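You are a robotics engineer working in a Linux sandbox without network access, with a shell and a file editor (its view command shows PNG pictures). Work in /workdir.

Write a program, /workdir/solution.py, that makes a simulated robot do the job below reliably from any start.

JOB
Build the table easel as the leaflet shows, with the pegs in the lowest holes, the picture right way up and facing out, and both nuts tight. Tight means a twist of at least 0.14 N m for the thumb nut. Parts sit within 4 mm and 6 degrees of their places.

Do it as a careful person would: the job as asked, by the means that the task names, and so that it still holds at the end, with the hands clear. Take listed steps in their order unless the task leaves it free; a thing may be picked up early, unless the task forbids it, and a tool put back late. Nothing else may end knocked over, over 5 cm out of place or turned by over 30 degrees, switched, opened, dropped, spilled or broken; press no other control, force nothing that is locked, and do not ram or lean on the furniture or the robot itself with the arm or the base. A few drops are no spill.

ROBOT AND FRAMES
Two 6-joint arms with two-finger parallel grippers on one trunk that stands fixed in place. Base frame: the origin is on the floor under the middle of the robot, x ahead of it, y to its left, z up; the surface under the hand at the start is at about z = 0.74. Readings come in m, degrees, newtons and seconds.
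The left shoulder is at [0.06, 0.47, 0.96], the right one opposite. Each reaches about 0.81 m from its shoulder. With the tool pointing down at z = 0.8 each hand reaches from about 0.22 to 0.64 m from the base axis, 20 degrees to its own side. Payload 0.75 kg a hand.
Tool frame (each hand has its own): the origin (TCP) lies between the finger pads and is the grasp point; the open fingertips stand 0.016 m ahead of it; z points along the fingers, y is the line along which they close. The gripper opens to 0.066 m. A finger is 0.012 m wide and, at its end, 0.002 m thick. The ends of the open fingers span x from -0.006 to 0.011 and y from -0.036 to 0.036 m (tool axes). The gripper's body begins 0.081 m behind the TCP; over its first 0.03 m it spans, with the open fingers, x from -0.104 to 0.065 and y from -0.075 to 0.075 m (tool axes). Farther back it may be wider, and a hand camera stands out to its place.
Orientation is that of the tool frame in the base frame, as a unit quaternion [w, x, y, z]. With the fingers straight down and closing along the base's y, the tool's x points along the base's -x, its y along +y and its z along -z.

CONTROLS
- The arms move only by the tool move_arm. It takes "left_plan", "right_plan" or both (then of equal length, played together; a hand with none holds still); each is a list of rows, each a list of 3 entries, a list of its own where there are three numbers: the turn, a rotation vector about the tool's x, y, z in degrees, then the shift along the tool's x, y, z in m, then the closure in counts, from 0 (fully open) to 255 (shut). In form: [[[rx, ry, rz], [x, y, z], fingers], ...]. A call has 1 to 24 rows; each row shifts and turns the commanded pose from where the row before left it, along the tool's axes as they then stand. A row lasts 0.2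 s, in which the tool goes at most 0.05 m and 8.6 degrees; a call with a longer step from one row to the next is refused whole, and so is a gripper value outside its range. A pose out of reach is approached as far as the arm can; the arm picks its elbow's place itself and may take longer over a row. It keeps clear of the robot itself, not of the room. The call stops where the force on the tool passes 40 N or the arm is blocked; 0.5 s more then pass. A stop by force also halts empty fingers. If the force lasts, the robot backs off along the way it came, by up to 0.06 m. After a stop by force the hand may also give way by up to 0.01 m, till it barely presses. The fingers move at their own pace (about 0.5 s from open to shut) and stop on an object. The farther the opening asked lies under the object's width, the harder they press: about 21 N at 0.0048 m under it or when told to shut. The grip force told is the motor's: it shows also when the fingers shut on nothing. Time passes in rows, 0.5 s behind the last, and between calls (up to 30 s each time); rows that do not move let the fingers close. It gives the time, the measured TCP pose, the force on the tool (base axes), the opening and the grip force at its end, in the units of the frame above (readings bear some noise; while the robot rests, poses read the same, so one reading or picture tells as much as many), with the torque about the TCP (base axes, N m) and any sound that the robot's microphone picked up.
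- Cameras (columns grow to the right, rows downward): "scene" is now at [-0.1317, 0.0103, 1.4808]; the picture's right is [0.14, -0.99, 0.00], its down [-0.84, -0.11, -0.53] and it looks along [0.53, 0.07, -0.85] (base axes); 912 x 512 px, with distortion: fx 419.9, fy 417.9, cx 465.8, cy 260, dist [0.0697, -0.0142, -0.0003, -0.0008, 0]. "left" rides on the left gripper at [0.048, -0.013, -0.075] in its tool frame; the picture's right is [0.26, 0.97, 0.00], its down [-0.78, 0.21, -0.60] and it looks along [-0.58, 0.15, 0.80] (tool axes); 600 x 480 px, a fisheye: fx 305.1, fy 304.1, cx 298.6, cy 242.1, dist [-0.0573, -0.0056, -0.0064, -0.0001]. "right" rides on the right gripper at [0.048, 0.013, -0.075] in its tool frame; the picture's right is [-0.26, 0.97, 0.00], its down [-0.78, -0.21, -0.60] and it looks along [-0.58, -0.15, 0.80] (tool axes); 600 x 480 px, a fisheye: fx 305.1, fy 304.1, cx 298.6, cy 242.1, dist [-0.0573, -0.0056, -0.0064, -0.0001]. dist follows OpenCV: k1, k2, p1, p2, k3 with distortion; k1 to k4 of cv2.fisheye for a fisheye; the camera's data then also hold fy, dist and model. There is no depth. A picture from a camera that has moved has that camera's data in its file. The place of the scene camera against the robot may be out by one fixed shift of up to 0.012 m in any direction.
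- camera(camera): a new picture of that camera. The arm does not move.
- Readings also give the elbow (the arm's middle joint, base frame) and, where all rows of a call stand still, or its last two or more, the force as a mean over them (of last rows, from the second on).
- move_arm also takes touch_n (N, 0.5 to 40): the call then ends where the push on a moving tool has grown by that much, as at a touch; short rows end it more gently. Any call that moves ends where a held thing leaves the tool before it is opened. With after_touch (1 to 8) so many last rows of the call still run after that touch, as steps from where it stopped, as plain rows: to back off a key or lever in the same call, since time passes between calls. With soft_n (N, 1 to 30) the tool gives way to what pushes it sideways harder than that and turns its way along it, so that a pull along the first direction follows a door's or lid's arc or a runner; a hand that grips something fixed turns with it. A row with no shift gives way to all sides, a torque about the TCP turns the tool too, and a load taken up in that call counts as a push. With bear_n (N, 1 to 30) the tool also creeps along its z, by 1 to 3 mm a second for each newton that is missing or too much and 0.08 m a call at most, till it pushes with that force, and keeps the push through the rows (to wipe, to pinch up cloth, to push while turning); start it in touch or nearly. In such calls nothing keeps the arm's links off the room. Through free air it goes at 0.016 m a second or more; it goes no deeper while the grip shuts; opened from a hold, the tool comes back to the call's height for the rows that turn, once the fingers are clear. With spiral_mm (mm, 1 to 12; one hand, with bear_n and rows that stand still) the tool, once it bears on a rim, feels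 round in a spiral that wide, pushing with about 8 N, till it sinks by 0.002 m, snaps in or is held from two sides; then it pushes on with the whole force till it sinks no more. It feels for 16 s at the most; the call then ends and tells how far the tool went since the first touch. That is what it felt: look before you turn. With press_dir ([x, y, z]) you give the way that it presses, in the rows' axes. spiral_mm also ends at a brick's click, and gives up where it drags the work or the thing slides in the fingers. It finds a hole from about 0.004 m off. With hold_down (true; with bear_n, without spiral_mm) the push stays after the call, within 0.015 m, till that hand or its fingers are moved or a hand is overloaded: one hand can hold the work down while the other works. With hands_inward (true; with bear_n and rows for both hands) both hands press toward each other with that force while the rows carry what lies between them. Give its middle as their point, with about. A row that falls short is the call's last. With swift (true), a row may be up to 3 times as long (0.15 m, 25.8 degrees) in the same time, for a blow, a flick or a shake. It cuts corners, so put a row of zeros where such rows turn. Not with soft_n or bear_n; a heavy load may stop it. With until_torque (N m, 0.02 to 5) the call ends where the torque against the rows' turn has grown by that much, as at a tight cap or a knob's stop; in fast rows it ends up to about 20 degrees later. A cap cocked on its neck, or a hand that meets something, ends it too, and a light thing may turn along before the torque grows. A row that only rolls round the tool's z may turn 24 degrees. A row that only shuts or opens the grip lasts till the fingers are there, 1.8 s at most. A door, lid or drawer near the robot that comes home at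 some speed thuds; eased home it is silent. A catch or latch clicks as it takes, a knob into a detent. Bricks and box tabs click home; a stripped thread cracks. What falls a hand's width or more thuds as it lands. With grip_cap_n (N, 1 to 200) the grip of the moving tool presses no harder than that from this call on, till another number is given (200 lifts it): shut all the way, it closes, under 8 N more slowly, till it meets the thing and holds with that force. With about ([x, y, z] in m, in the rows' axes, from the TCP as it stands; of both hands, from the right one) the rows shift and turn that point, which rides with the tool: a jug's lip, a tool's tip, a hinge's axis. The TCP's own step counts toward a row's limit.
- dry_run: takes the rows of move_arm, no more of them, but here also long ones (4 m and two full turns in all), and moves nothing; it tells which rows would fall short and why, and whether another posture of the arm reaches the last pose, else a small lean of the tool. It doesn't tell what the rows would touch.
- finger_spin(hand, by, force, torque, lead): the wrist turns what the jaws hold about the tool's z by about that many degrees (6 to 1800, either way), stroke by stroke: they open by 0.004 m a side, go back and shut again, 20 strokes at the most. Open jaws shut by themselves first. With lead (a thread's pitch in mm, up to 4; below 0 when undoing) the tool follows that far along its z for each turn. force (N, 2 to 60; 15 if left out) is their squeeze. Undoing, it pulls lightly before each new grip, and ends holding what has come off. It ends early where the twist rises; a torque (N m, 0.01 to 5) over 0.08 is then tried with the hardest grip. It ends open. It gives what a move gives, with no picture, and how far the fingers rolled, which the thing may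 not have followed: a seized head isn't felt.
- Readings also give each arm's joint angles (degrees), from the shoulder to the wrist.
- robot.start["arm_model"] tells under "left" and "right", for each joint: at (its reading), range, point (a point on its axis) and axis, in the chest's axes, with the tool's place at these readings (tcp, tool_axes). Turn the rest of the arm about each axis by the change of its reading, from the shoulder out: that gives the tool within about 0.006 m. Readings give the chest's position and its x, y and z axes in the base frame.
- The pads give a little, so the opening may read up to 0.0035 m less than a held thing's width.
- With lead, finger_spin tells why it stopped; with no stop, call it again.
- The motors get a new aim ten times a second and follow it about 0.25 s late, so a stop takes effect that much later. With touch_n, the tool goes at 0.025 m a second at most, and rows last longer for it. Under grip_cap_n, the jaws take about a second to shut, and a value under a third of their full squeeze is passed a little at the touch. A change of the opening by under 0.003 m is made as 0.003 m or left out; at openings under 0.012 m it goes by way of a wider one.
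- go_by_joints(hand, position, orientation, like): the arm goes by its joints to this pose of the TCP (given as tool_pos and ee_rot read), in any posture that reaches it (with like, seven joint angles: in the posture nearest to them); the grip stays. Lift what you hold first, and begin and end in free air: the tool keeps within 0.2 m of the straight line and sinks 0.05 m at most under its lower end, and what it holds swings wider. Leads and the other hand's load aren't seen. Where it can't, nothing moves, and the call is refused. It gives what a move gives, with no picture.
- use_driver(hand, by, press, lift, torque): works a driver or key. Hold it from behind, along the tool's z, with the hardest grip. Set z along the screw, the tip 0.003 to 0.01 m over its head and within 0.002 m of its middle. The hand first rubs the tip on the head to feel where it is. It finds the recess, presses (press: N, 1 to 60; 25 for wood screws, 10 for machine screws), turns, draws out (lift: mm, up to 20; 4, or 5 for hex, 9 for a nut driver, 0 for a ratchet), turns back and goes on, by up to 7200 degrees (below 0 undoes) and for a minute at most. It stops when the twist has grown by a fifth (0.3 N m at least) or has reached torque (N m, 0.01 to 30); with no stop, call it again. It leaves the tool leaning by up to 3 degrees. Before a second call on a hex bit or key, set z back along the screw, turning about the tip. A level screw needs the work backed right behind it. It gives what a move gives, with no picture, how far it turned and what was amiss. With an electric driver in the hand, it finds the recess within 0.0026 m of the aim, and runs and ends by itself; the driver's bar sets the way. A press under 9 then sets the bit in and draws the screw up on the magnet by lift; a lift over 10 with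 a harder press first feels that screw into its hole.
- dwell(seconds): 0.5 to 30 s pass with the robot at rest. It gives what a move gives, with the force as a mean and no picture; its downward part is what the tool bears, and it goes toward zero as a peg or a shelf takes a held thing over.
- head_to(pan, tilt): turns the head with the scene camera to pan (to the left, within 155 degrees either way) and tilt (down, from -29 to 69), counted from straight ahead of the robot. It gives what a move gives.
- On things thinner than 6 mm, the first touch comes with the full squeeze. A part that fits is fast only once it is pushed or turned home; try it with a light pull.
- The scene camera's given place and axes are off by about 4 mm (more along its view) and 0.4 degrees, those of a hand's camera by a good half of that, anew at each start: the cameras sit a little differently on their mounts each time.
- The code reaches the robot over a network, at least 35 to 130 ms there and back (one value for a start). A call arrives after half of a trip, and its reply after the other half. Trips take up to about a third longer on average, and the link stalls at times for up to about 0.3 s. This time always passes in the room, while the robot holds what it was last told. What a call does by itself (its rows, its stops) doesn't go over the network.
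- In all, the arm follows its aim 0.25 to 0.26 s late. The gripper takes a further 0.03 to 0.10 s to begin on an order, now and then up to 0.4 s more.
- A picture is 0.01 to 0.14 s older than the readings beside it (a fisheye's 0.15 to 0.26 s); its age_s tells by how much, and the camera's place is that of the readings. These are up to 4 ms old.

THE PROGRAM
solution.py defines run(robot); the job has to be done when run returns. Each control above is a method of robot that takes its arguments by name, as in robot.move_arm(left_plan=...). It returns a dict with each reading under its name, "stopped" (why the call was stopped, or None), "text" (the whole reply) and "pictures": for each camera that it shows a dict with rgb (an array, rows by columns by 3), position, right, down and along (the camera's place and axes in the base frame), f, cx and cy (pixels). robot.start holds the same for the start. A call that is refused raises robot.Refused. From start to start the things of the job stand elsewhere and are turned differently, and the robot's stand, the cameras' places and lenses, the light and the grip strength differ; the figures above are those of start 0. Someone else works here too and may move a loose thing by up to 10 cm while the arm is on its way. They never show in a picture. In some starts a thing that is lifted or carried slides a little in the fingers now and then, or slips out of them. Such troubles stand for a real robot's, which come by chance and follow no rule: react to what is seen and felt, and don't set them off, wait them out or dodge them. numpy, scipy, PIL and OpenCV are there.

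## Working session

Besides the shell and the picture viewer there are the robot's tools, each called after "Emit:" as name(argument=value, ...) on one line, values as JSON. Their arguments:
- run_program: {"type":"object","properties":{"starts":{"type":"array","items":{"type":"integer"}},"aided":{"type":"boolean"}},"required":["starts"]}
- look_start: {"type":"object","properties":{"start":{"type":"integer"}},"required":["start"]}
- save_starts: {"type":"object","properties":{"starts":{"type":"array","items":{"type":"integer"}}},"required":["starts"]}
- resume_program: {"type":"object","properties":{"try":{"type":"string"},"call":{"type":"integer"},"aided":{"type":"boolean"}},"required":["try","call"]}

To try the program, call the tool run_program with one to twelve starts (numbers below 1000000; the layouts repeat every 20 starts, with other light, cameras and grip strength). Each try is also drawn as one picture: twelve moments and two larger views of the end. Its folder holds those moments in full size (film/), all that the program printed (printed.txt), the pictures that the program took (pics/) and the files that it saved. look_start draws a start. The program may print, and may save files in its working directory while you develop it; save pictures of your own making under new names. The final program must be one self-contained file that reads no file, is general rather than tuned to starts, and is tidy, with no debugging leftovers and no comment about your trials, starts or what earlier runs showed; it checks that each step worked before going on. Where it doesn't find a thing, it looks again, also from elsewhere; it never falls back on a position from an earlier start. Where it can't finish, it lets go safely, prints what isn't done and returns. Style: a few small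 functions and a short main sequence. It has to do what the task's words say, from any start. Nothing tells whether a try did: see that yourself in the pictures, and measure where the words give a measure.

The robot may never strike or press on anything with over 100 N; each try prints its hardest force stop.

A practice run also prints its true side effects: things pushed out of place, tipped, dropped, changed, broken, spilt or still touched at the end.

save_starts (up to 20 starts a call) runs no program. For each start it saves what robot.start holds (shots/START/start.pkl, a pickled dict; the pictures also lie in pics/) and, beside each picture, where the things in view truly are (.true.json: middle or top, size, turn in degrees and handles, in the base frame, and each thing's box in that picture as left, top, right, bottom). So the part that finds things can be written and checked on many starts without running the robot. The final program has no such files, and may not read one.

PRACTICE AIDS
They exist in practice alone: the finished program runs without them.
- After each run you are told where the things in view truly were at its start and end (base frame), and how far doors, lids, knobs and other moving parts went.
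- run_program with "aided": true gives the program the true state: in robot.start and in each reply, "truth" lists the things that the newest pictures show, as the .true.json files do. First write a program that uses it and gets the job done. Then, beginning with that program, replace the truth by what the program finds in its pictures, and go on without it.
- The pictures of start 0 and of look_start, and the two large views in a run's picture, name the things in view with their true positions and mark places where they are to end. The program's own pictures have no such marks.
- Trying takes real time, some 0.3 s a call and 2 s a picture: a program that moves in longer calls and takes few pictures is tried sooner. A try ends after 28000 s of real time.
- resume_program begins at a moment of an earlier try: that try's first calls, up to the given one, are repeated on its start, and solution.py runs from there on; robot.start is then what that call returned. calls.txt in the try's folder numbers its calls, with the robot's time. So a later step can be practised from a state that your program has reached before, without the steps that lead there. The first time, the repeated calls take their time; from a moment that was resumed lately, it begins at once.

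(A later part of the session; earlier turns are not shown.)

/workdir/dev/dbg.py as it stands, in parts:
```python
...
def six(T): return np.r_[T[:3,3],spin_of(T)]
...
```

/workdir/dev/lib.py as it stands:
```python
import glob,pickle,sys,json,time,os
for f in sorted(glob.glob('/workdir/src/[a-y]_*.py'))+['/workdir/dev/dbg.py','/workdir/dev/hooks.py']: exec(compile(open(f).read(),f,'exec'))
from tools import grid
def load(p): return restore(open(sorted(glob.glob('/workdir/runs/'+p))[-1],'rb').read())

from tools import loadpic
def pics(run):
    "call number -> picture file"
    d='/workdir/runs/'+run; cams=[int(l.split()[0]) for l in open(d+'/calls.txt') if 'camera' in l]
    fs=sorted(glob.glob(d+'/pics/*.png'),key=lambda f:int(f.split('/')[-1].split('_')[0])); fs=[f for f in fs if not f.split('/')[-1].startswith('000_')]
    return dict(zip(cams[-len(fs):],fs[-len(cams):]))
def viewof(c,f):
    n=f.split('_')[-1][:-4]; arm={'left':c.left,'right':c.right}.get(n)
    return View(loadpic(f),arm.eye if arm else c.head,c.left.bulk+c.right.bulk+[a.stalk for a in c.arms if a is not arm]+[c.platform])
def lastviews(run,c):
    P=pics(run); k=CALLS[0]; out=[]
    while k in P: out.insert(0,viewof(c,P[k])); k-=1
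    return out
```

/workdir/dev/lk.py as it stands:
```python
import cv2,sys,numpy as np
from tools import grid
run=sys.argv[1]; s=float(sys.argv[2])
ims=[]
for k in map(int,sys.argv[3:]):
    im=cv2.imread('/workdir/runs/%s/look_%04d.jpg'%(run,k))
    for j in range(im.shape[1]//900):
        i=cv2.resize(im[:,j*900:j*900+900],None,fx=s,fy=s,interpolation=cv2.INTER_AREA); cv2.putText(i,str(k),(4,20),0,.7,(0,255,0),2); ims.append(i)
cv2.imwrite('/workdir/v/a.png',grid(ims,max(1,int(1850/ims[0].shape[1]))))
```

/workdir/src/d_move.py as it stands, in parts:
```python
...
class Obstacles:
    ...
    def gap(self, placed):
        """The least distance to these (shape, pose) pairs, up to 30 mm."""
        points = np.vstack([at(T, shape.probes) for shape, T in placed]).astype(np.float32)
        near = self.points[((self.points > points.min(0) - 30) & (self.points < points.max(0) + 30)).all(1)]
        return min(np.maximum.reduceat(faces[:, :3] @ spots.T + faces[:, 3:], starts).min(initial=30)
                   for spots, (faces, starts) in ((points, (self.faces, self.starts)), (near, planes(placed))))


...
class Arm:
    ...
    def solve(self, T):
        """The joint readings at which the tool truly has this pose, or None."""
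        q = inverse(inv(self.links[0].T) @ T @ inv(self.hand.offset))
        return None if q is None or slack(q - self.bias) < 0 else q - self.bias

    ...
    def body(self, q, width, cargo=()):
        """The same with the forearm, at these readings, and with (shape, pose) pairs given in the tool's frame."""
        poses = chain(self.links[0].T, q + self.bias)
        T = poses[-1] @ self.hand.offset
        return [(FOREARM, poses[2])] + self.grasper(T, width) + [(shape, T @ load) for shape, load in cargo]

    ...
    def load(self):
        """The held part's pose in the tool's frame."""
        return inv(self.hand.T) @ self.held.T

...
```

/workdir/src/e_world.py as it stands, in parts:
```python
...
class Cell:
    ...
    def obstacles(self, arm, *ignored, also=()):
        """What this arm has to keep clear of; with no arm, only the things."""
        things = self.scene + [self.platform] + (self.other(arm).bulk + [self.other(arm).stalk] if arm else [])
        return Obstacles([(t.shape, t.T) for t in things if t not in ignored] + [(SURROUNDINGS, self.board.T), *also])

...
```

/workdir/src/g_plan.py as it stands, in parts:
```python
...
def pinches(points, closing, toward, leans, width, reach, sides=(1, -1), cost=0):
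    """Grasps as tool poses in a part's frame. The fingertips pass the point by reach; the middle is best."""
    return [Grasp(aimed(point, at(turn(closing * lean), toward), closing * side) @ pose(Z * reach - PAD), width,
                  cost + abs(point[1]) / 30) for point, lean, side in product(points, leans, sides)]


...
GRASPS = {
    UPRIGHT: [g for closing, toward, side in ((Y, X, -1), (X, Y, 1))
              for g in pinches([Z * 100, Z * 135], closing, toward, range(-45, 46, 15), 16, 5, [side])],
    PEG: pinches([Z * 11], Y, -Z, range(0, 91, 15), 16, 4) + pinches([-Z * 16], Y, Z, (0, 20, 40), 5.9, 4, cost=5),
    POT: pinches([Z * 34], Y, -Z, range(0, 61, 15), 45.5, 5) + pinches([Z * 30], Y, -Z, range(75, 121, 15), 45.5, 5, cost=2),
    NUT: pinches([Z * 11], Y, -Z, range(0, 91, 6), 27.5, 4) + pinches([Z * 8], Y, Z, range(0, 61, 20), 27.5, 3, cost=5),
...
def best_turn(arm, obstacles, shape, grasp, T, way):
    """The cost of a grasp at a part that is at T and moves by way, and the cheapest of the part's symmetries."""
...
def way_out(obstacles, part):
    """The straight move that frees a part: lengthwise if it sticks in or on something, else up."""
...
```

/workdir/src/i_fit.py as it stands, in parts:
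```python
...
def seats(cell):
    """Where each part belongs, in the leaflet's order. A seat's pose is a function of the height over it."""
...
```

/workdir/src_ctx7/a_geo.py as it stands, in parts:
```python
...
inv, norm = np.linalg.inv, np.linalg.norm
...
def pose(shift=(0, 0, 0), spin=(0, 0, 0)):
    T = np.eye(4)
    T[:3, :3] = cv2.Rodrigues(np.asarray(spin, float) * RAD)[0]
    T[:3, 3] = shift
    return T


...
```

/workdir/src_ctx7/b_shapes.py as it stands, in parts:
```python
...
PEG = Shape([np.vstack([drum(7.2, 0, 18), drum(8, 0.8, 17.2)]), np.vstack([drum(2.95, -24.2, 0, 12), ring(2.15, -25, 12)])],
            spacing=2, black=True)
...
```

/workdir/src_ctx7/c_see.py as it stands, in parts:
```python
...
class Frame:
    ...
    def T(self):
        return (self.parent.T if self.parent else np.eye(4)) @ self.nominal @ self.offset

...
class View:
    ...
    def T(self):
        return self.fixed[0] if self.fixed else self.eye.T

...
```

```bash
cd /workdir/runs; for s in 8 19; do echo; echo "#### $s"; sed -n '/===== peg0/,/===== ledge/p' 030_start$s/log.txt | grep -v "look\|    at \|    fk " | cut -c1-200 | head -70; done
```

```text
#### 8
[259 470s] ===== peg0 Mon Dec 28 12:22:54 2026 cpu 113 rss 316
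[259 470s] plan peg0 35.08685821574485 [('left', array([-4.,  0., 11.]), array([-1.,  0., -0.])), ('right', array([-0.,  1.,  7.]), array([-0.1,  0.2, -1. ]))]
[303 552s] TROUBLE the fingers do not get at it
[321 585s] TROUBLE no grasp serves
[334 608s] TROUBLE it cannot be put down
[347 632s] TROUBLE no grasp serves
[360 658s] TROUBLE it cannot be put down
[373 680s] TROUBLE no grasp serves
[386 704s] TROUBLE it cannot be put down
[399 729s] TROUBLE no grasp serves
[399 729s] GAVE UP a peg could not be put in
[419 766s]   end pot [ 0.48 -0.6   0.49 -0.5  -0.36  0.47]
[419 766s]   end up0 [-0.16 -0.01  0.03  0.04  0.7  -0.74]
[419 766s]   end up1 [-0.24  0.12  0.16  0.07  0.55 -0.18]
[419 766s]   end peg0 [-73.77 386.53  66.94 -74.54 -41.71  24.52]
[419 766s]   end peg1 [-55.11 283.99   0.74   1.31 -13.64   0.12]
[419 766s]   end ledge [-122.74 -265.48 -108.41    0.29   -9.07   -0.15]
[419 766s]   end canvas [ 103.74 -266.09  -92.37    0.01   -9.06    0.07]
[419 766s]   end clamp [ -43.89 -265.36 -229.24   -0.     -8.54   -0.26]
[419 766s]   end rail [  19.05 -265.85 -253.09   -0.04   -9.15   -0.21]
[419 766s]   end nut0 [ -58.87  336.08 -286.38    0.18   -8.3     0.48]
[419 766s]   end nut1 [-105.28  324.12 -293.26   -1.48   -8.58   -0.25]
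[420 766s] done Mon Dec 28 12:28:39 2026

#### 19
[230 420s] ===== peg0 Mon Dec 28 12:22:39 2026 cpu 111 rss 291
[230 420s] plan peg0 33.60643766045616 [('left', array([-4.,  0., 11.]), array([-1.,  0., -0.])), ('right', array([-0.,  1.,  7.]), array([-0.1,  0.2, -1. ]))]
[272 502s] TROUBLE the fingers do not get at it
[290 539s] plan peg0 26.14351322751604 [('left', array([-6., -0., 12.]), array([-1. , -0. ,  0.1])), ('right', array([-0.,  1.,  7.]), array([-0.1,  0.2, -1. ]))]
[314 583s] TROUBLE the fingers do not get at it
[357 671s] plan peg0 20.540771606121805 [('left', array([-4.,  0., 10.]), array([-1. ,  0. , -0.3]))]
[375 706s] TROUBLE the fingers do not get at it
[395 742s] plan peg0 18.933302306296476 [('left', array([-3.,  0.,  9.]), array([-0.9,  0. , -0.5]))]
[429 800s]    seen 40.7 [ 8.08 -1.91] [ 4.17 -5.77  0.13] base [30.36 -0.64  0.08]
[434 806s]    seen 30.8 [ 0.4  -1.89] [ 0.64 -0.16 -0.52] base [30.26 -0.54  0.1 ]
[445 816s]    seen 19.8 [-1.16 -0.19] [ 0.55 -1.7  -1.32] base [30.25 -0.73  0.15]
[449 819s]    seen 14.9 [-0.64 -0.24] [-0.48 -0.6  -0.44] base [30.28 -0.61  0.09]
[453 823s]    seen 12.8 [-0.66 -0.67] [-0.76 -2.07 -0.63] base [34.48  0.09  1.18]
[457 826s]    seen 7.3 [1.41 0.56] [ 0.4  -2.05 -0.58] base [34.48  0.17  1.14]
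[461 830s]    seen 1.0 [0.03 0.05] [ 0.54 -1.15 -0.56] base [34.52  0.3   1.14]
[465 834s]    seen 0.9 [ 0.15 -0.57] [-0.29 -0.14 -0.78] base [35.05  0.24  1.31]
[470 841s] final 1.2 [-0.27 -0.13  0.  ] [ 0.59 -1.44 -0.78] base [35.03  0.04  0.15 -0.05  0.02  1.27]
[470 841s] ===== peg1 Mon Dec 28 12:30:56 2026 cpu 163 rss 291
[470 841s] plan peg1 12.25310416496652 [('left', array([-3.,  2., 10.]), array([-0.8,  0.5, -0.3]))]
[501 909s]    seen 37.5 [ 2.75 -0.51] [0.85 0.48 0.56] base [34.89  0.28  1.33]
[505 912s]    seen 29.6 [-1.78  0.69] [ 0.42 -0.07 -0.24] base [34.82  0.77  1.34]
[511 918s]    seen 21.6 [-0.44 -0.71] [ 0.4  -0.49 -1.  ] base [34.97  0.75  1.34]
[515 921s]    seen 17.6 [-0.43 -0.62] [-0.35 -0.66 -0.35] base [34.95  0.89  1.35]
[519 924s]    seen 12.6 [-0.21  0.02] [-0.19 -0.65 -0.87] base [34.95  0.83  1.35]
[523 928s]    seen 2.1 [0.42 0.76] [ 0.36 -0.82 -0.17] base [34.98  0.84  1.34]
[527 932s]    seen 0.7 [-0.03  0.73] [ 0.7  -0.99 -0.45] base [35.05  0.76  1.34]
[532 939s] final 0.9 [-0.06  0.31  0.  ] [ 0.28 -1.08 -0.73] base [35.16  0.72  0.11 -0.05  0.    1.36]
[532 939s] ===== ledge Mon Dec 28 12:33:17 2026 cpu 182 rss 291
```

```bash
cd /workdir/runs; for r in 026_* 030_*; do echo "$r $(grep -A0 -m2 'plan peg' $r/log.txt | sed 's/array//g; s/\[[0-9]* [0-9]*s\]//' | tr '\n' ' ' | tr -s ' ' | cut -c1-330)"; done
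```

```text
026_start0  plan peg0 21.34982201459168 [('left', ([-4., 0., 10.]), ([-1. , 0. , -0.3]))] -- plan peg1 13.225777678936698 [('left', ([-3., 2., 10.]), ([-0.8, 0.5, -0.3]))] 
026_start1  plan peg0 14.461473436784225 [('left', ([-3., 1., 9.]), ([-0.8, 0.2, -0.5]))] -- plan peg1 11.474304712780878 [('left', ([-4., 1., 10.]), ([-0.9, 0.2, -0.3]))] 
026_start13  plan peg0 20.179575130997428 [('left', ([-3., 0., 8.]), ([-0.7, 0. , -0.7]))] -- plan peg1 12.206586906517197 [('left', ([-3., -3., 10.]), ([-0.7, -0.7, -0.3]))] 
026_start14  plan peg0 13.796900444450944 [('left', ([-3., 2., 9.]), ([-0.7, 0.4, -0.5]))] -- plan peg0 22.41341350272831 [('left', ([-4., -2., 9.]), ([-0.9, -0.5, 0.2])), ('right', ([-1., 1., 7.]), ([-0.1, 0.2, -1. ]))] 
026_start15  plan peg0 19.5683743569391 [('left', ([-3., 0., 8.]), ([-0.7, 0. , -0.7]))] -- plan peg0 9.841432783425887 [('left', ([-2., -2., 8.]), ([-0.5, -0.5, -0.7]))] 
026_start17  plan peg0 14.371163654768694 [('left', ([-3., 1., 9.]), ([-0.8, 0.2, -0.5]))] -- plan peg1 11.23861048479213 [('left', ([-4., 1., 10.]), ([-0.9, 0.2, -0.3]))] 
026_start2  plan peg0 18.90691860801272 [('left', ([-3., 0., 8.]), ([-0.7, 0. , -0.7]))] -- plan peg1 12.496648120823957 [('left', ([-4., 1., 10.]), ([-0.9, 0.2, -0.3]))] 
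026_start3  plan peg0 15.92703513930415 [('left', ([-3., 0., 8.]), ([-0.7, 0. , -0.7]))] -- plan peg1 11.819999651069203 [('left', ([-4., 1., 10.]), ([-0.9, 0.2, -0.3]))] 
026_start5  plan peg0 18.00775915902844 [('left', ([-3., 0., 8.]), ([-0.7, 0. , -0.7]))] -- plan peg1 13.543815448609948 [('left', ([-4., 0., 10.]), ([-1. , 0. , -0.3]))] 
026_start7  plan peg0 18.70133759861284 [('left', ([-3., 0., 8.]), ([-0.7, 0. , -0.7]))] -- plan peg1 12.15622515985315 [('left', ([-3., 1., 9.]), ([-0.8, 0.2, -0.5]))] 
030_start10  plan peg0 14.003569064518398 [('left', ([-3., 2., 9.]), ([-0.7, 0.4, -0.5]))] -- plan peg0 9.668040961646348 [('left', ([-4., -3., 7.]), ([-0.7, -0.5, -0.5]))] 
030_start11  plan peg0 20.808912355684164 [('left', ([-3., 1., 9.]), ([-0.8, 0.2, -0.5]))] -- plan peg1 12.108483894941358 [('left', ([-3., -3., 10.]), ([-0.7, -0.7, -0.3]))] 
030_start12  plan peg0 18.42874021164674 [('left', ([-3., 0., 8.]), ([-0.7, 0. , -0.7]))] -- plan peg1 11.911418861479978 [('left', ([-3., -3., 10.]), ([-0.7, -0.7, -0.3]))] 
030_start16  plan peg0 20.16107862836055 [('left', ([-3., 0., 8.]), ([-0.7, 0. , -0.7]))] -- plan peg0 14.501963173692168 [('left', ([-3., 0., 8.]), ([-0.7, 0. , -0.7]))] 
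030_start18  plan peg0 23.068100552326186 [('left', ([-3., 0., 8.]), ([-0.7, 0. , -0.7]))] -- plan peg0 15.946836674212284 [('left', ([-2., 0., 8.]), ([-0.7, 0. , -0.7]))] 
030_start19  plan peg0 33.60643766045616 [('left', ([-4., 0., 11.]), ([-1., 0., -0.])), ('right', ([-0., 1., 7.]), ([-0.1, 0.2, -1. ]))] -- plan peg0 26.14351322751604 [('left', ([-6., -0., 12.]), ([-1. , -0. , 0.1])), ('right', ([-0., 1., 7.]), ([-0.1, 0.2, -1. ]))] 
030_start4  plan peg0 31.55017553290584 [('left', ([-3., -1., 9.]), ([-0.8, -0.2, -0.5]))] -- plan peg0 37.70846532694752 [('left', ([ 4., -0., 11.]), ([ 1., -0., -0.])), ('right', ([0., 0., 7.]), ([ 0., 0., -1.]))] 
030_start6  plan peg0 19.538402617078745 [('left', ([-3., 0., 8.]), ([-0.7, 0. , -0.7]))] -- plan peg0 36.713901677968195 [('left', ([ 3., -0., 9.]), ([ 0.9, -0. , -0.5]))] 
030_start8  plan peg0 35.08685821574485 [('left', ([-4., 0., 11.]), ([-1., 0., -0.])), ('right', ([-0., 1., 7.]), ([-0.1, 0.2, -1. ]))] 
030_start9  plan peg0 20.506314906575007 [('left', ([-3., 0., 8.]), ([-0.7, 0. , -0.7]))] -- plan peg1 12.30074843132134 [('left', ([-3., 1., 9.]), ([-0.8, 0.2, -0.5]))] 
```

```bash
cd /workdir/runs; sed -n '/===== peg0/,/TROUBLE/p' 030_start8/log.txt | cut -c1-200;  sed -n '/===== peg0/,/seen/p' 030_start19/log.txt | cut -c1-200; sed -n 259,304p 030_start8/calls.txt | cut -c1-150; cat ../layouts.txt | head -24
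```

```text
[259 470s] ===== peg0 Mon Dec 28 12:22:54 2026 cpu 113 rss 316
[259 470s] plan peg0 35.08685821574485 [('left', array([-4.,  0., 11.]), array([-1.,  0., -0.])), ('right', array([-0.,  1.,  7.]), array([-0.1,  0.2, -1. ]))]
[268 496s] look ['l'] peg0 0.80
[271 498s] look ['l'] peg0 0.70
[279 510s] look ['l'] peg0 0.73
[291 540s] look ['r', 'l'] peg0 0.86
[297 545s] look ['r', 'l'] peg0 0.92
[303 552s] TROUBLE the fingers do not get at it
[230 420s] ===== peg0 Mon Dec 28 12:22:39 2026 cpu 111 rss 291
[230 420s] plan peg0 33.60643766045616 [('left', array([-4.,  0., 11.]), array([-1.,  0., -0.])), ('right', array([-0.,  1.,  7.]), array([-0.1,  0.2, -1. ]))]
[239 443s] look ['l'] peg0 0.79
[242 446s] look ['l'] peg0 0.80
[248 455s] look ['l'] peg0 0.85
[261 491s] look ['r', 'l'] peg0 0.81
[266 495s] look ['r', 'l'] peg0 0.77
[272 502s] TROUBLE the fingers do not get at it
[287 528s] look ['l', 'r'] peg0 0.72
[290 539s] plan peg0 26.14351322751604 [('left', array([-6., -0., 12.]), array([-1. , -0. ,  0.1])), ('right', array([-0.,  1.,  7.]), array([-0.1,  0.2, -1. ]))]
[302 570s] look ['r', 'l'] peg0 0.81
[308 576s] look ['r', 'l'] peg0 0.81
[314 583s] TROUBLE the fingers do not get at it
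[327 609s] look ['l', 'r'] peg0 0.76
[335 632s] look ['l'] peg0 0.83
[357 671s] look ['l', 'r'] peg0 0.85
[357 671s] plan peg0 20.540771606121805 [('left', array([-4.,  0., 10.]), array([-1. ,  0. , -0.3]))]
[366 696s] look ['l'] peg0 0.76
[369 700s] look ['l'] peg0 0.77
[375 706s] TROUBLE the fingers do not get at it
[395 742s] look ['l', 'r'] peg0 0.70
[395 742s] plan peg0 18.933302306296476 [('left', array([-3.,  0.,  9.]), array([-0.9,  0. , -0.5]))]
[403 761s] look ['l'] peg0 0.88
[408 766s] look ['l'] peg0 0.82
[419 778s] look ['l'] peg0 0.89
[429 800s] look ['l', 'r'] base 0.85 pot 0.77 up0 0.93 up1 0.84 peg0 0.84
[429 800s]    seen 40.7 [ 8.08 -1.91] [ 4.17 -5.77  0.13] base [30.36 -0.64  0.08]
259 470.4 s camera
260 480.0 s move_arm
261 482.5 s move_arm
262 483.4 s move_arm
263 484.2 s move_arm
264 489.9 s move_arm
265 493.9 s move_arm
266 494.8 s move_arm
267 495.7 s move_arm
268 495.8 s camera
269 497.7 s move_arm
270 498.5 s move_arm
271 498.7 s camera
272 500.5 s move_arm
273 501.4 s move_arm
274 502.2 s move_arm
275 503.1 s move_arm
276 504.1 s move_arm
277 509.0 s move_arm
278 509.9 s move_arm
279 510.0 s camera
280 517.0 s move_arm
281 522.4 s move_arm
282 526.6 s move_arm
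283 527.5 s move_arm
284 528.7 s move_arm
285 534.4 s move_arm
286 537.3 s move_arm
287 538.1 s move_arm
288 538.9 s move_arm
289 539.8 s move_arm
290 539.9 s camera
291 540.1 s camera
292 542.5 s move_arm
293 543.3 s move_arm
294 544.1 s move_arm
295 545.0 s move_arm
296 545.1 s camera
297 545.3 s camera
298 547.4 s move_arm
299 548.2 s move_arm
300 549.2 s move_arm
301 550.1 s move_arm
302 551.0 s move_arm
303 551.8 s move_arm
304 552.7 s go_by_joints
== 0 [0.339, 0.05, 0.764] -90.0 [0.8, 0.32, 0.049]
   blue dipper pot    [0.106, 0.276, 0.772] 108.0 0 [0.047, 0.046, 0.046] 
   blue tray          [0.26, -0.185, 0.752] -90.0 0 [0.1, 0.13, 0.025] 
   canvas clamp bar   [-0.012, -0.265, 0.762] -90.0 0 [0.17, 0.049, 0.02] 
   canvas ledge       [-0.096, -0.265, 0.761] -90.0 0 [0.21, 0.053, 0.025] 
   easel base         [0.03, 0.0, 0.776] -90.0 0 [0.22, 0.23, 0.054] 
   easel head rail    [0.03, -0.285, 0.76] 92.0 90 [0.16, 0.022, 0.012] 
   easel leaflet      [0.29, 0.271, 0.873] -95.0 0 [0.42, 0.193, 0.265] 
   easel upright      [-0.011, 0.165, 0.769] -90.0 90 [0.016, 0.016, 0.272] 
   easel upright      [-0.011, 0.215, 0.769] -90.0 90 [0.016, 0.016, 0.272] 
   flower canvas      [0.125, -0.265, 0.812] -90.0 0 [0.178, 0.015, 0.127] 
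   ledge peg          [0.039, 0.287, 0.777] -90.0 94 [0.016, 0.016, 0.043] 
   ledge peg          [0.039, 0.343, 0.777] -90.0 94 [0.016, 0.016, 0.043] 
   thumb nut          [-0.024, 0.269, 0.756] 177.0 0 [0.028, 0.028, 0.015] 
   thumb nut          [-0.014, 0.364, 0.756] 87.0 0 [0.028, 0.028, 0.015] 
== 1 [0.389, -0.05, 0.764] -90.0 [0.8, 0.32, 0.049]
   blue dipper pot    [0.105, 0.397, 0.772] -179.0 0 [0.047, 0.046, 0.046] 
   blue tray          [0.26, -0.185, 0.752] -90.0 0 [0.1, 0.13, 0.025] 
   canvas clamp bar   [-0.012, -0.265, 0.762] -90.0 0 [0.17, 0.049, 0.02] 
   canvas ledge       [-0.096, -0.265, 0.761] -90.0 0 [0.21, 0.053, 0.025] 
   easel base         [0.03, 0.0, 0.776] -90.0 0 [0.22, 0.23, 0.054] 
   easel head rail    [0.06, -0.265, 0.764] -90.0 0 [0.16, 0.022, 0.012] 
   easel leaflet      [0.293, 0.295, 0.873] -95.0 0 [0.42, 0.193, 0.265] 
   easel upright      [-0.011, 0.165, 0.769] -90.0 90 [0.016, 0.016, 0.272] 
```

```bash
cd /workdir/dev; export OMP_NUM_THREADS=1; cat > z19.py <<'E'
import pickle,sys,numpy as np
np.set_printoptions(precision=2,suppress=True,linewidth=220)
run=sys.argv[1]; M=pickle.load(open('/workdir/runs/%s/moves.pkl'%run,'rb'))
import re
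a,b=int(sys.argv[2]),int(sys.argv[3])
for i,(n,q0,path,aim,q1,learn,held) in list(enumerate(M))[a:b]:
    print(i,n[0],'from',q0,'goal',path[-1],'miss',q1-path[-1],learn,held)
E
python z19.py 030_start8 -45 -15 | cut -c1-220; grep "^==" ../layouts.txt | cut -c1-30 | tr '\n' ' '; python lk.py 030_start8 1 291 297
```

```text
126 r from [  72.88   12.3   110.18 -143.1    30.21  139.2 ] goal [  73.25   12.3   109.89 -143.18   31.07  139.47] miss [-0.02 -0.    0.21  0.68  0.02 -0.47] True False
127 r from [  73.24   12.3   110.1  -142.51   31.09  139.  ] goal [  73.26   12.3   109.89 -143.17   31.07  139.46] miss [-0.14 -0.02  0.19 -0.13  0.03  0.14] True False
128 r from [  73.12   12.28  110.08 -143.3    31.1   139.6 ] goal [  73.24   12.28  109.88 -143.17   31.    139.44] miss [-0.06  0.01  0.04  0.47 -0.09 -0.44] True False
129 r from [  73.18   12.29  109.92 -142.7    30.9   139.  ] goal [  73.26   12.29  109.88 -143.16   31.05  139.44] miss [-0.13 -0.01  0.02  0.16 -0.24 -0.14] True False
130 r from [  72.58   12.3   109.96 -143.4    31.31  139.6 ] goal [  74.66    6.89  117.29 -142.09   33.9   139.36] miss [ 0.25  0.13  0.22 -0.31  0.39  0.14] False False
131 r from [  75.03    6.99  117.57 -141.91   34.4   139.2 ] goal [ -4.13 -29.73 128.33  -1.6   72.58  -2.51] miss [-0.19  0.53 -0.05 -0.21  0.41 -0.39] False False
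132 r from [ -4.32 -29.2  128.28  -1.82  72.99  -2.9 ] goal [ -4.13 -29.73 128.33  -1.6   72.58  -2.51] miss [ 0.02  0.53 -0.03 -0.01  0.13 -0.19] True False
133 r from [ -4.08 -29.37 128.5   -1.59  72.38  -2.7 ] goal [ 53.87  16.24  70.2   19.61  56.46 -14.66] miss [ 0.17  0.34 -0.5  -0.2   0.45 -0.14] False False
134 r from [ 54.04  16.58  69.7   19.41  56.91 -14.8 ] goal [ 53.87  16.24  70.2   19.61  56.46 -14.66] miss [ 0.06 -0.07 -0.21 -0.2   0.34  0.66] True False
135 r from [ 53.88  16.08  70.06  19.1   56.98 -13.9 ] goal [ -4.15 -29.59 128.19  -1.65  72.71  -2.54] miss [ 0.32  0.18  0.27 -0.57  0.18  0.24] False False
136 r from [ -3.83 -29.41 128.47  -2.22  72.88  -2.3 ] goal [ -4.15 -29.59 128.19  -1.65  72.71  -2.54] miss [-0.03  0.06 -0.21 -0.33 -0.4  -0.06] True False
137 r from [ -4.   -29.57 127.72  -2.2   72.39  -2.4 ] goal [ 53.48   6.02 109.56 118.38  26.98  43.96] miss [ 0.2   0.29 -0.1   0.23 -0.09 -0.56] False False
138 r from [ 53.68   6.31 109.47 118.61  26.89  43.4 ] goal [ 53.48   6.02 109.56 118.38  26.98  43.96] miss [-0.   -0.03  0.2  -0.87  0.11  0.44] True False
139 r from [ 53.41   5.92 109.82 117.4   27.2   44.2 ] goal [ -4.13 -29.85 128.26  -1.55  72.83  -2.37] miss [-0.07  0.35 -0.07  0.14  0.36  0.07] False False
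140 r from [ -4.21 -29.49 128.19  -1.41  73.19  -2.3 ] goal [ -4.13 -29.85 128.26  -1.55  72.83  -2.37] miss [ 0.25  0.25  0.03 -0.34  0.26 -0.03] True False
141 r from [ -3.88 -29.7  128.4   -1.88  73.    -2.4 ] goal [  71.29    7.97   80.05  -23.66   48.58 -111.37] miss [ 0.33  0.3   0.04 -0.53 -0.28  0.37] False False
142 r from [  71.62    8.27   80.09  -24.2    48.3  -111.  ] goal [  71.29    7.97   80.05  -23.66   48.58 -111.37] miss [ 0.11 -0.09 -0.05  0.16  0.53 -0.13] True False
143 r from [  71.3     7.71   80.03  -23.8    48.92 -111.3 ] goal [ -4.24 -29.76 128.25  -1.58  72.65  -2.67] miss [ 0.15 -0.02  0.23 -0.01  0.12  0.07] False False
144 r from [ -4.09 -29.78 128.48  -1.59  72.77  -2.6 ] goal [ -4.24 -29.76 128.25  -1.58  72.65  -2.67] miss [-0.26 -0.13 -0.25  0.19  0.15 -0.23] True False
145 r from [ -4.37 -29.9  127.8   -1.68  72.71  -2.7 ] goal [  61.26   19.17   56.69    0.91   71.93 -123.94] miss [ 0.06 -0.04  0.74 -0.11 -0.62  0.14] False False
146 r from [  61.32   19.13   57.43    0.81   71.31 -123.8 ] goal [  61.26   19.17   56.69    0.91   71.93 -123.94] miss [ 0.09  0.24  0.32 -0.2  -0.23  0.04] True False
147 r from [  61.39   19.43   57.      0.6    71.59 -123.9 ] goal [ -4.22 -29.69 128.27  -1.54  72.6   -2.65] miss [ 0.    0.07  0.32 -0.08  0.3  -0.25] False False
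148 r from [ -4.22 -29.62 128.59  -1.61  72.91  -2.9 ] goal [ -4.22 -29.69 128.27  -1.54  72.6   -2.65] miss [-0.07 -0.03 -0.09  0.15 -0.1  -0.15] True False
149 r from [ -4.3  -29.8  127.98  -1.3   72.39  -2.8 ] goal [42.1  23.35 73.93 66.14 61.02 42.36] miss [ 0.02  0.36 -0.25 -0.63  0.06  0.34] False False
150 r from [42.11 23.71 73.68 65.51 61.08 42.7 ] goal [42.1  23.35 73.93 66.14 61.02 42.36] miss [-0.04  0.23 -0.27 -0.23  0.36 -0.06] True False
151 r from [42.02 23.52 73.7  65.6  61.39 42.3 ] goal [ -4.15 -29.72 128.23  -1.62  72.75  -2.35] miss [ 0.15  0.33  0.06 -0.18  0.14  0.35] False False
152 r from [ -4.   -29.39 128.29  -1.8   72.89  -2.  ] goal [ -4.15 -29.72 128.23  -1.62  72.75  -2.35] miss [-0.14  0.1  -0.22  0.02 -0.12  0.05] True False
153 r from [ -4.32 -29.71 127.77  -1.62  72.58  -2.3 ] goal [  62.75    5.7    88.56    6.83   28.09 -142.3 ] miss [-0.08  0.3  -0.26  0.06  0.4  -0.1 ] False False
154 r from [  62.67    6.     88.29    6.9    28.5  -142.4 ] goal [  62.75    5.7    88.56    6.83   28.09 -142.3 ] miss [0.12 0.03 0.07 0.06 0.11 0.1 ] True False
155 r from [  62.86    5.6    88.71    6.89   28.11 -142.3 ] goal [ -4.25 -29.82 128.33  -1.42  72.68  -2.75] miss [ 0.33 -0.19  0.17 -0.19  0.23 -0.15] False False
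== 0 [0.339, 0.05, 0.764] -90. == 1 [0.389, -0.05, 0.764] -90 == 2 [0.339, -0.05, 0.764] -90 == 3 [0.439, -0.05, 0.764] -90 == 4 [0.439, 0.0, 0.764] -90.0 == 5 [0.489, -0.05, 0.764] -90 == 6 [0.489, -0.05, 0.764] -90 == 7 [0.489, -0.05, 0.764] -90 == 8 [0.339, 0.0, 0.764] -90.0 == 9 [0.489, -0.05, 0.764] -90 == 10 [0.389, 0.05, 0.764] -90 == 11 [0.489, -0.05, 0.764] -9 == 12 [0.489, 0.0, 0.764] -90. == 13 [0.489, -0.05, 0.764] -9 == 14 [0.389, 0.05, 0.764] -90 == 15 [0.439, -0.05, 0.764] -9 == 16 [0.489, -0.05, 0.764] -9 == 17 [0.389, -0.05, 0.764] -9 == 18 [0.489, -0.05, 0.764] -9 == 19 [0.339, 0.0, 0.764] -90. 
```

View /workdir/v/a.png

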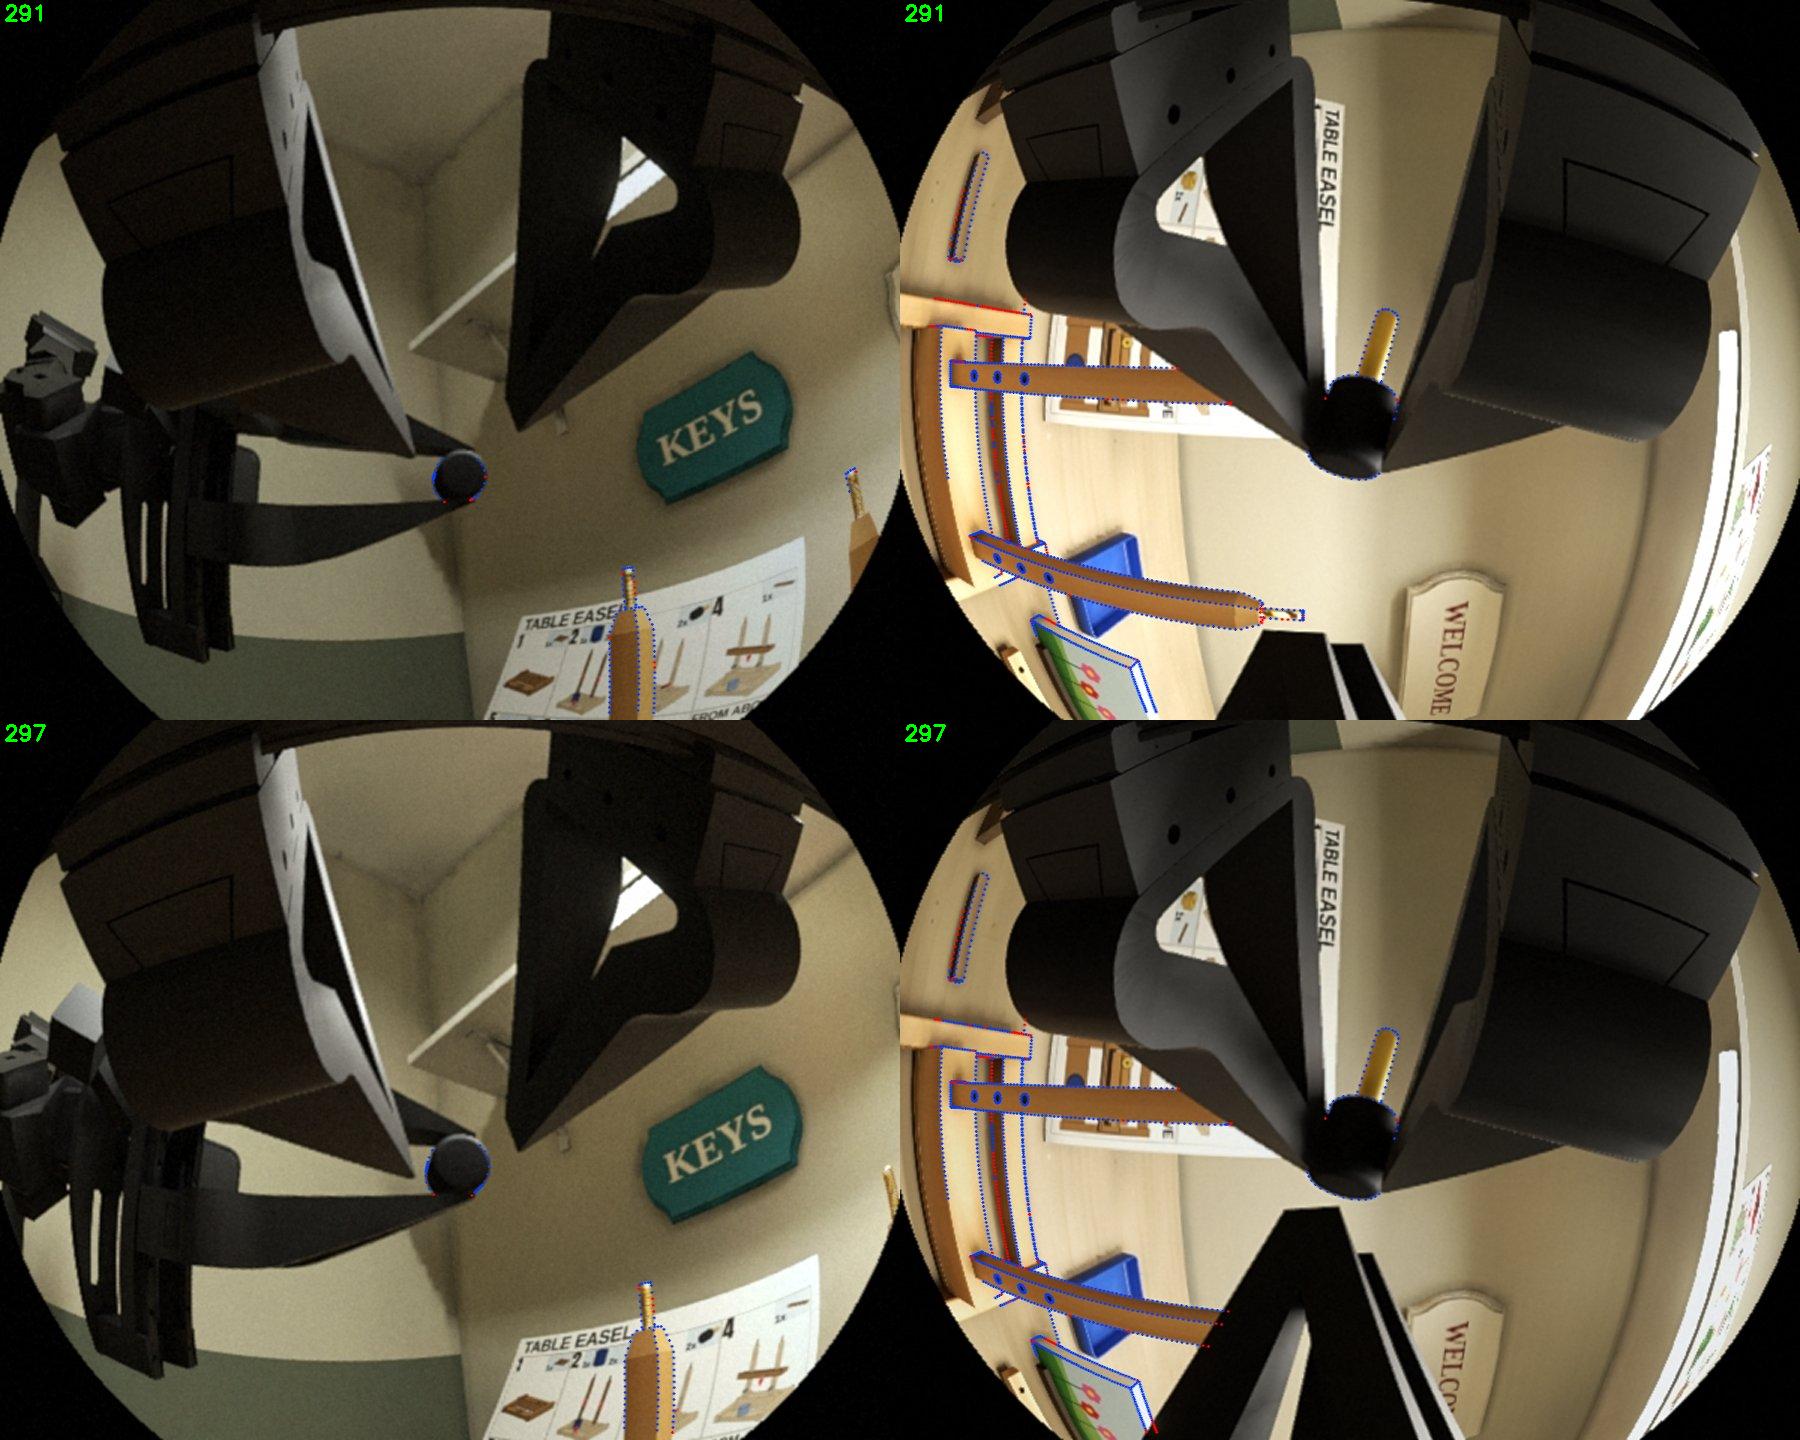

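```bash
cd /workdir/dev; export OMP_NUM_THREADS=1; cat > z20.py <<'E'
from lib import *
c=load('030_start8/snap_*_up1.pkl')
print(six(c.board.T),[a.bias for a in c.arms])
B0=c.board.nominal.copy(); cur=c.board.T[:3,3].copy()
leans=np.arange(0,91,7.5)
G=pinches([Z*11],Y,-Z,leans,16,4)
for xb,yb in ((339,50),(339,0),(339,-50),(389,50),(389,-50),(439,0),(439,-50),(489,0),(489,-50)):
    c.board.nominal=pose((xb-cur[0],yb-cur[1],0))@B0
    print(xb,yb,' '*8,' '.join('%5.0f'%l for l in leans))
    def row(arm,part,T,way):
        ob=c.obstacles(None,part); return np.array([best_turn(arm,ob,PEG,g,T,way)[0] for g in G]).reshape(-1,2)
    def show(n,r):
        for k in (0,1): print('   %-10s'%n,k,' '.join('%5.1f'%v if v<99 else '    -' for v in r[:,k]))
    for k in (0,1): show('pick%d'%k,row(c.left,c.pegs[k],c.pegs[k].T,c.pegs[k].T[:3,2]*32))
    goal=seats(c)[c.pegs[0]].pose(0)
    show('L->right',row(c.left,c.pegs[0],goal,goal[:3,2]*40))
    show('R->right',row(c.right,c.pegs[0],goal,goal[:3,2]*40))
E
python z20.py
```

```text
[339.64   0.11 750.37   0.    -0.     0.01] [array([-0.52,  0.02, -0.11,  1.95,  0.52, -0.01]), array([-0.48, -0.03, -0.54,  1.95,  3.48, -2.17])]
339 50              0     8    15    22    30    38    45    52    60    68    75    82    90
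   pick0      0     -     -     -     -     -     -     -     -     -  24.4  13.8   9.2   8.6
   pick0      1     -     -     -     -     -     -     -     -     -     -  17.4   9.6   6.9
   pick1      0     -     -     -     -     -     -     -  30.8  12.1   8.1   6.9   8.6   9.3
   pick1      1     -     -     -     -     -     -     -     -     -     -  18.5   6.4   7.5
   L->right   0     -   7.5   6.1   6.3   6.3   6.3   7.7     -     -     -     -     -     -
   L->right   1     -     -     -     -     -   8.2   7.1   7.7   8.2   8.3  10.8     -     -
   R->right   0     -   8.0   7.6   6.9   6.2   6.2   6.4   9.9  12.0   7.4     -     -     -
   R->right   1     -     -     -     -     -   8.0   7.1   7.7   8.3   7.3   6.3   7.0  10.8
339 0              0     8    15    22    30    38    45    52    60    68    75    82    90
   pick0      0     -     -     -     -     -     -     -  16.9  12.5   9.8   9.1   7.8   8.1
   pick0      1     -     -     -     -     -     -     -     -     -     -  12.1   8.0   6.2
   pick1      0     -     -     -     -     -     -  16.4   8.3   7.0   6.0   5.8   7.4   8.5
   pick1      1     -     -     -     -     -     -     -     -     -     -  14.2   5.8   6.6
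   L->right   0     -  10.2   7.3   7.2   7.0   6.8   8.3     -     -     -     -     -     -
   L->right   1     -     -     -     -     -   9.3   7.4   7.0   7.4   7.9  11.3     -     -
   R->right   0     -   7.7   7.1   6.7   5.9   5.9   7.3  22.2     -   6.7     -     -     -
   R->right   1     -     -     -     -     -   7.6   6.8   7.4   8.0   6.5   5.8   6.9  10.6
339 -50              0     8    15    22    30    38    45    52    60    68    75    82    90
   pick0      0     -     -     -     -     -     -  15.0   9.5   8.6   8.1   7.6   7.1   8.0
   pick0      1     -     -     -     -     -     -     -     -     -     -  10.5   7.2   6.0
   pick1      0     -     -     -     -     -     -   9.1   6.3   5.8   5.4   5.5   6.9   7.9
   pick1      1     -     -     -     -     -     -     -     -     -     -   8.9   5.1   5.8
   L->right   0     -     -  18.5   9.9   8.5   7.6   9.0     -     -     -     -     -     -
   L->right   1     -     -     -     -     -  16.1   8.1   7.8   8.2   8.8  12.3     -     -
   R->right   0     -   8.0   6.8   6.4   5.6   5.7   7.1     -  11.4   7.7     -     -     -
   R->right   1     -     -     -     -     -   7.3   7.0   8.1   8.5   7.3   6.6   7.1  10.6
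389 50              0     8    15    22    30    38    45    52    60    68    75    82    90
   pick0      0     -     -     -     -     -     -     -  19.8  11.9  15.3   8.8   8.0   8.0
   pick0      1     -     -     -     -     -     -     -  21.4  12.9  15.4   9.5   7.4   6.9
   pick1      0     -     -     -     -     -  27.9  12.3   9.0   7.2   6.0   5.7   7.0   7.9
   pick1      1     -     -     -     -     -     -     -   9.6   7.6   6.3   5.5   5.4   6.2
   L->right   0  19.5   7.6   6.3   6.5   6.5   6.5   8.0     -     -     -     -     -     -
   L->right   1  19.5  11.3   7.7   6.8   6.5   6.6   7.0   8.0   8.2   7.7  11.1     -     -
   R->right   0  18.9   8.2   7.7   7.0   6.3   6.3   7.6  10.7  10.7   7.7     -     -     -
   R->right   1  18.9  10.2   6.7   6.1   6.2   6.4   7.3   8.0   8.6   7.2   6.3   7.2  11.0
389 -50              0     8    15    22    30    38    45    52    60    68    75    82    90
   pick0      0     -     -     -     -     -  25.7  10.6   8.5   8.3   8.3   7.5   6.8   8.2
   pick0      1     -     -     -     -     -     -  11.0   7.9   8.3   8.3   7.6   6.8   6.2
   pick1      0     -     -     -     -     -   9.1   6.5   5.9   5.5   5.2   5.3   6.5   7.9
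   pick1      1     -     -     -     -     -     -   9.4   6.0   5.7   5.3   5.3   5.3   5.8
   L->right   0     -     -  35.1  12.0   9.5   8.1   9.6     -     -     -     -     -     -
   L->right   1     -     -     -  13.9   9.8   9.3   8.2   8.4   9.0   9.9  14.1     -     -
   R->right   0  18.7   7.7   6.9   6.5   5.7   5.9   7.5     -   6.2   6.5     -     -     -
   R->right   1  18.7   9.6   6.1   5.5   5.7   5.9   7.1   8.4   6.5   6.1   5.9   6.9  10.7
439 0              0     8    15    22    30    38    45    52    60    68    75    82    90
   pick0      0     -     -     -     -     -     -  12.8   8.6   9.9   9.3   7.4   6.9   8.3
   pick0      1     -     -     -     -     -     -  11.2   7.4   9.7   9.3   7.3   6.6   6.3
   pick1      0     -     -     -     -  37.8   9.3   6.7   5.9   5.4   5.4   5.4   6.4   8.0
   pick1      1     -     -     -     -     -     -   9.5   6.0   5.6   5.4   5.3   5.1   6.3
   L->right   0     -  20.3  10.9   8.4   7.9   7.4   9.0     -     -     -     -     -     -
   L->right   1     -  32.5  12.2   9.1   7.9   8.1   7.6   7.9   8.4   9.2  13.3     -     -
   R->right   0   8.1   7.9   7.4   6.8   6.1   6.2   7.6     -   6.8   6.9     -     -     -
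   R->right   1   8.1  10.0   6.5   5.9   6.1   6.2   7.2   7.8   6.8   6.4   6.2   7.5  11.1
439 -50              0     8    15    22    30    38    45    52    60    68    75    82    90
   pick0      0     -     -     -     -     -  14.4   9.4   8.4   8.7   8.3   7.2   7.0   8.5
   pick0      1     -     -     -     -     -     -  10.2   6.8   8.6   8.4   7.3   6.9   6.5
   pick1      0     -     -     -     -  34.6   7.9   5.7   5.3   5.3   5.4   5.5   6.1   8.1
   pick1      1     -     -     -     -     -     -   7.3   5.3   5.4   5.4   5.4   5.3   6.2
   L->right   0     -     -     -  38.4  13.5   9.7  10.2     -     -     -     -     -     -
   L->right   1     -     -     -     -  15.0  11.1   9.4  10.0  11.3  24.5     -     -     -
   R->right   0   8.3   7.6   7.1   6.6   5.9   6.3   7.7   9.2   6.0   6.6     -     -     -
   R->right   1   8.3   9.7   6.2   5.7   5.9   6.3   7.3   8.2   6.0   6.1   6.1   7.2  11.0
489 0              0     8    15    22    30    38    45    52    60    68    75    82    90
   pick0      0     -     -     -     -     -  19.2  10.0   9.4   9.9   9.7   7.1   6.5   8.7
   pick0      1     -     -     -     -     -     -  10.2   8.2  10.6   9.7   7.1   6.3   6.8
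   pick1      0     -     -     -     -  31.6   7.8   5.6   5.4   5.5   5.5   5.5   6.2   8.3
   pick1      1     -     -     -     -     -     -   6.8   5.4   5.6   5.5   5.4   5.3   6.6
   L->right   0     -     -  20.8  11.1   9.4   8.3  10.0     -     -     -     -     -     -
   L->right   1     -     -     -  12.4   9.7   9.4   8.5   9.0  10.1  12.5     -     -     -
   R->right   0   8.3   8.1   7.7   7.0   6.4   6.5   7.9   8.3   7.1   7.1     -     -     -
   R->right   1   8.3  10.2   6.7   6.1   6.4   6.5   7.5   8.2   7.2   6.5   6.8   8.3  11.8
489 -50              0     8    15    22    30    38    45    52    60    68    75    82    90
   pick0      0     -     -     -     -     -  11.7   8.7   8.8   8.9   8.1   7.2   6.4   8.9
   pick0      1     -     -     -     -     -     -  10.4   8.5   8.9   8.2   7.1   7.2   6.8
   pick1      0     -     -     -     -     -   7.6   5.6   5.4   5.5   5.6   5.6   6.3   8.5
   pick1      1     -     -     -     -     -     -   6.3   5.4   5.5   5.6   5.4   5.4   6.6
   L->right   0     -     -     -     -  26.9  14.4  12.4     -     -     -     -     -     -
   L->right   1     -     -     -     -  42.0  16.0  12.6  11.6  14.8     -     -     -     -
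   R->right   0   7.6   7.8   7.2   6.7   6.0   6.6   8.0   6.8   6.2   6.9     -     -     -
   R->right   1   7.6   9.9   6.4   5.8   6.0   6.6   7.6   7.0   6.2   6.4   6.4   8.2  11.4
```

```bash
cd /workdir/dev; export OMP_NUM_THREADS=1; cat > z21.py <<'E'
from lib import *
for run in ('030_start8','030_start19'):
    c=load(run+'/snap_*_up1.pkl')
    part=c.pegs[0]; goal=seats(c)[part].pose(0); ob=c.obstacles(None,part); arm=c.left
    print('way',way_out(ob,part), six(inv(c.board.T)@part.T))
    for g in GRASPS[PEG][6:14]:
        out=[]
        for T,way in ((part.T,way_out(ob,part)),(c.pegs[1].T,way_out(ob,part)),(goal,goal[:3,2]*40)):
            if T is not goal and norm(T-part.T)>1: o=c.obstacles(None,c.pegs[1])
            else: o=ob
            cost,S=best_turn(arm,o,PEG,g,T,way)
            if S is None: out.append('-'); continue
            tool=T@S@g.T; P=[arm.solve(P) for P in (tool, tool @ pose(-Z * 35), pose(way / 2) @ tool, pose(way) @ tool)]
            out.append('%.1f slack %.1f bulk %s jaws %.1f z%s'%(cost,min(map(slack,P)),np.array([o.gap(arm.body(q,25)[:3]) for q in P]).round(),min(o.gap(arm.body(q,25)[3:]) for q in P),tool[:3,2].round(1)))
        print(g.T[:3,2].round(1),g.T[:3,0].round(1),' | '.join(out))
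E
python z21.py
```

```text
way [-95.5   -2.5   -9.51] [ 35.4  287.56  27.22   1.14 -95.68   1.22]
[-0.7  0.  -0.7] [-0.7  0.   0.7] - | - | 8.3 slack 13.9 bulk [16. 30. 30. 30.] jaws 4.0 z[ 0.6 -0.4 -0.7]
[-0.7  0.  -0.7] [ 0.7  0.  -0.7] - | - | 7.3 slack 13.9 bulk [24. 30. 18. 18.] jaws 4.0 z[ 0.6 -0.4 -0.7]
[-0.9  0.  -0.5] [-0.5  0.   0.9] - | - | -
[-0.9  0.  -0.5] [ 0.5  0.  -0.9] - | - | 7.4 slack 13.6 bulk [22. 22. 30. 30.] jaws 4.3 z[ 0.4 -0.4 -0.8]
[-1.   0.  -0.3] [-0.3  0.   1. ] - | - | -
[-1.   0.  -0.3] [ 0.3  0.  -1. ] - | - | 11.3 slack 12.3 bulk [ 9. 10. 22. 25.] jaws 3.7 z[ 0.1 -0.5 -0.9]
[-1.  0. -0.] [-0.  0.  1.] 9.6 slack 10.5 bulk [30. 30. 30. 19.] jaws 2.2 z[ 0.1  0.  -1. ] | 14.8 slack 3.6 bulk [30. 30. 30. 20.] jaws 2.3 z[ 0.1  0.  -1. ] | -
[-1.  0. -0.] [ 0.  0. -1.] 9.7 slack 9.4 bulk [30. 30. 30. 26.] jaws 2.4 z[ 0.1  0.  -1. ] | 8.6 slack 9.7 bulk [30. 30. 29. 17.] jaws 3.1 z[ 0.1  0.3 -1. ] | -
way [-79.54  -1.43  -8.48] [ 35.55 287.5   27.52   0.75 -96.08   0.8 ]
[-0.7  0.  -0.7] [-0.7  0.   0.7] - | - | 8.4 slack 13.4 bulk [16. 30. 30. 30.] jaws 4.0 z[ 0.6 -0.4 -0.7]
[-0.7  0.  -0.7] [ 0.7  0.  -0.7] - | - | 7.3 slack 13.5 bulk [24. 30. 17. 17.] jaws 4.0 z[ 0.6 -0.4 -0.7]
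[-0.9  0.  -0.5] [-0.5  0.   0.9] - | - | -
[-0.9  0.  -0.5] [ 0.5  0.  -0.9] - | - | 7.4 slack 13.1 bulk [22. 22. 30. 30.] jaws 4.3 z[ 0.4 -0.4 -0.8]
[-1.   0.  -0.3] [-0.3  0.   1. ] - | 8.6 slack 15.0 bulk [30. 30. 30. 11.] jaws 4.6 z[ 0.3  0.5 -0.8] | -
[-1.   0.  -0.3] [ 0.3  0.  -1. ] - | - | 11.5 slack 11.8 bulk [ 9. 11. 23. 25.] jaws 3.7 z[ 0.1 -0.5 -0.9]
[-1.  0. -0.] [-0.  0.  1.] 8.7 slack 14.1 bulk [30. 30. 30. 30.] jaws 2.3 z[ 0.1  0.  -1. ] | 10.7 slack 7.3 bulk [30. 30. 30. 30.] jaws 2.4 z[ 0.1  0.  -1. ] | -
[-1.  0. -0.] [ 0.  0. -1.] 8.5 slack 13.1 bulk [30. 30. 30. 24.] jaws 2.5 z[ 0.1  0.  -1. ] | 7.6 slack 13.4 bulk [30. 30. 30. 15.] jaws 3.2 z[ 0.1  0.3 -1. ] | -
```

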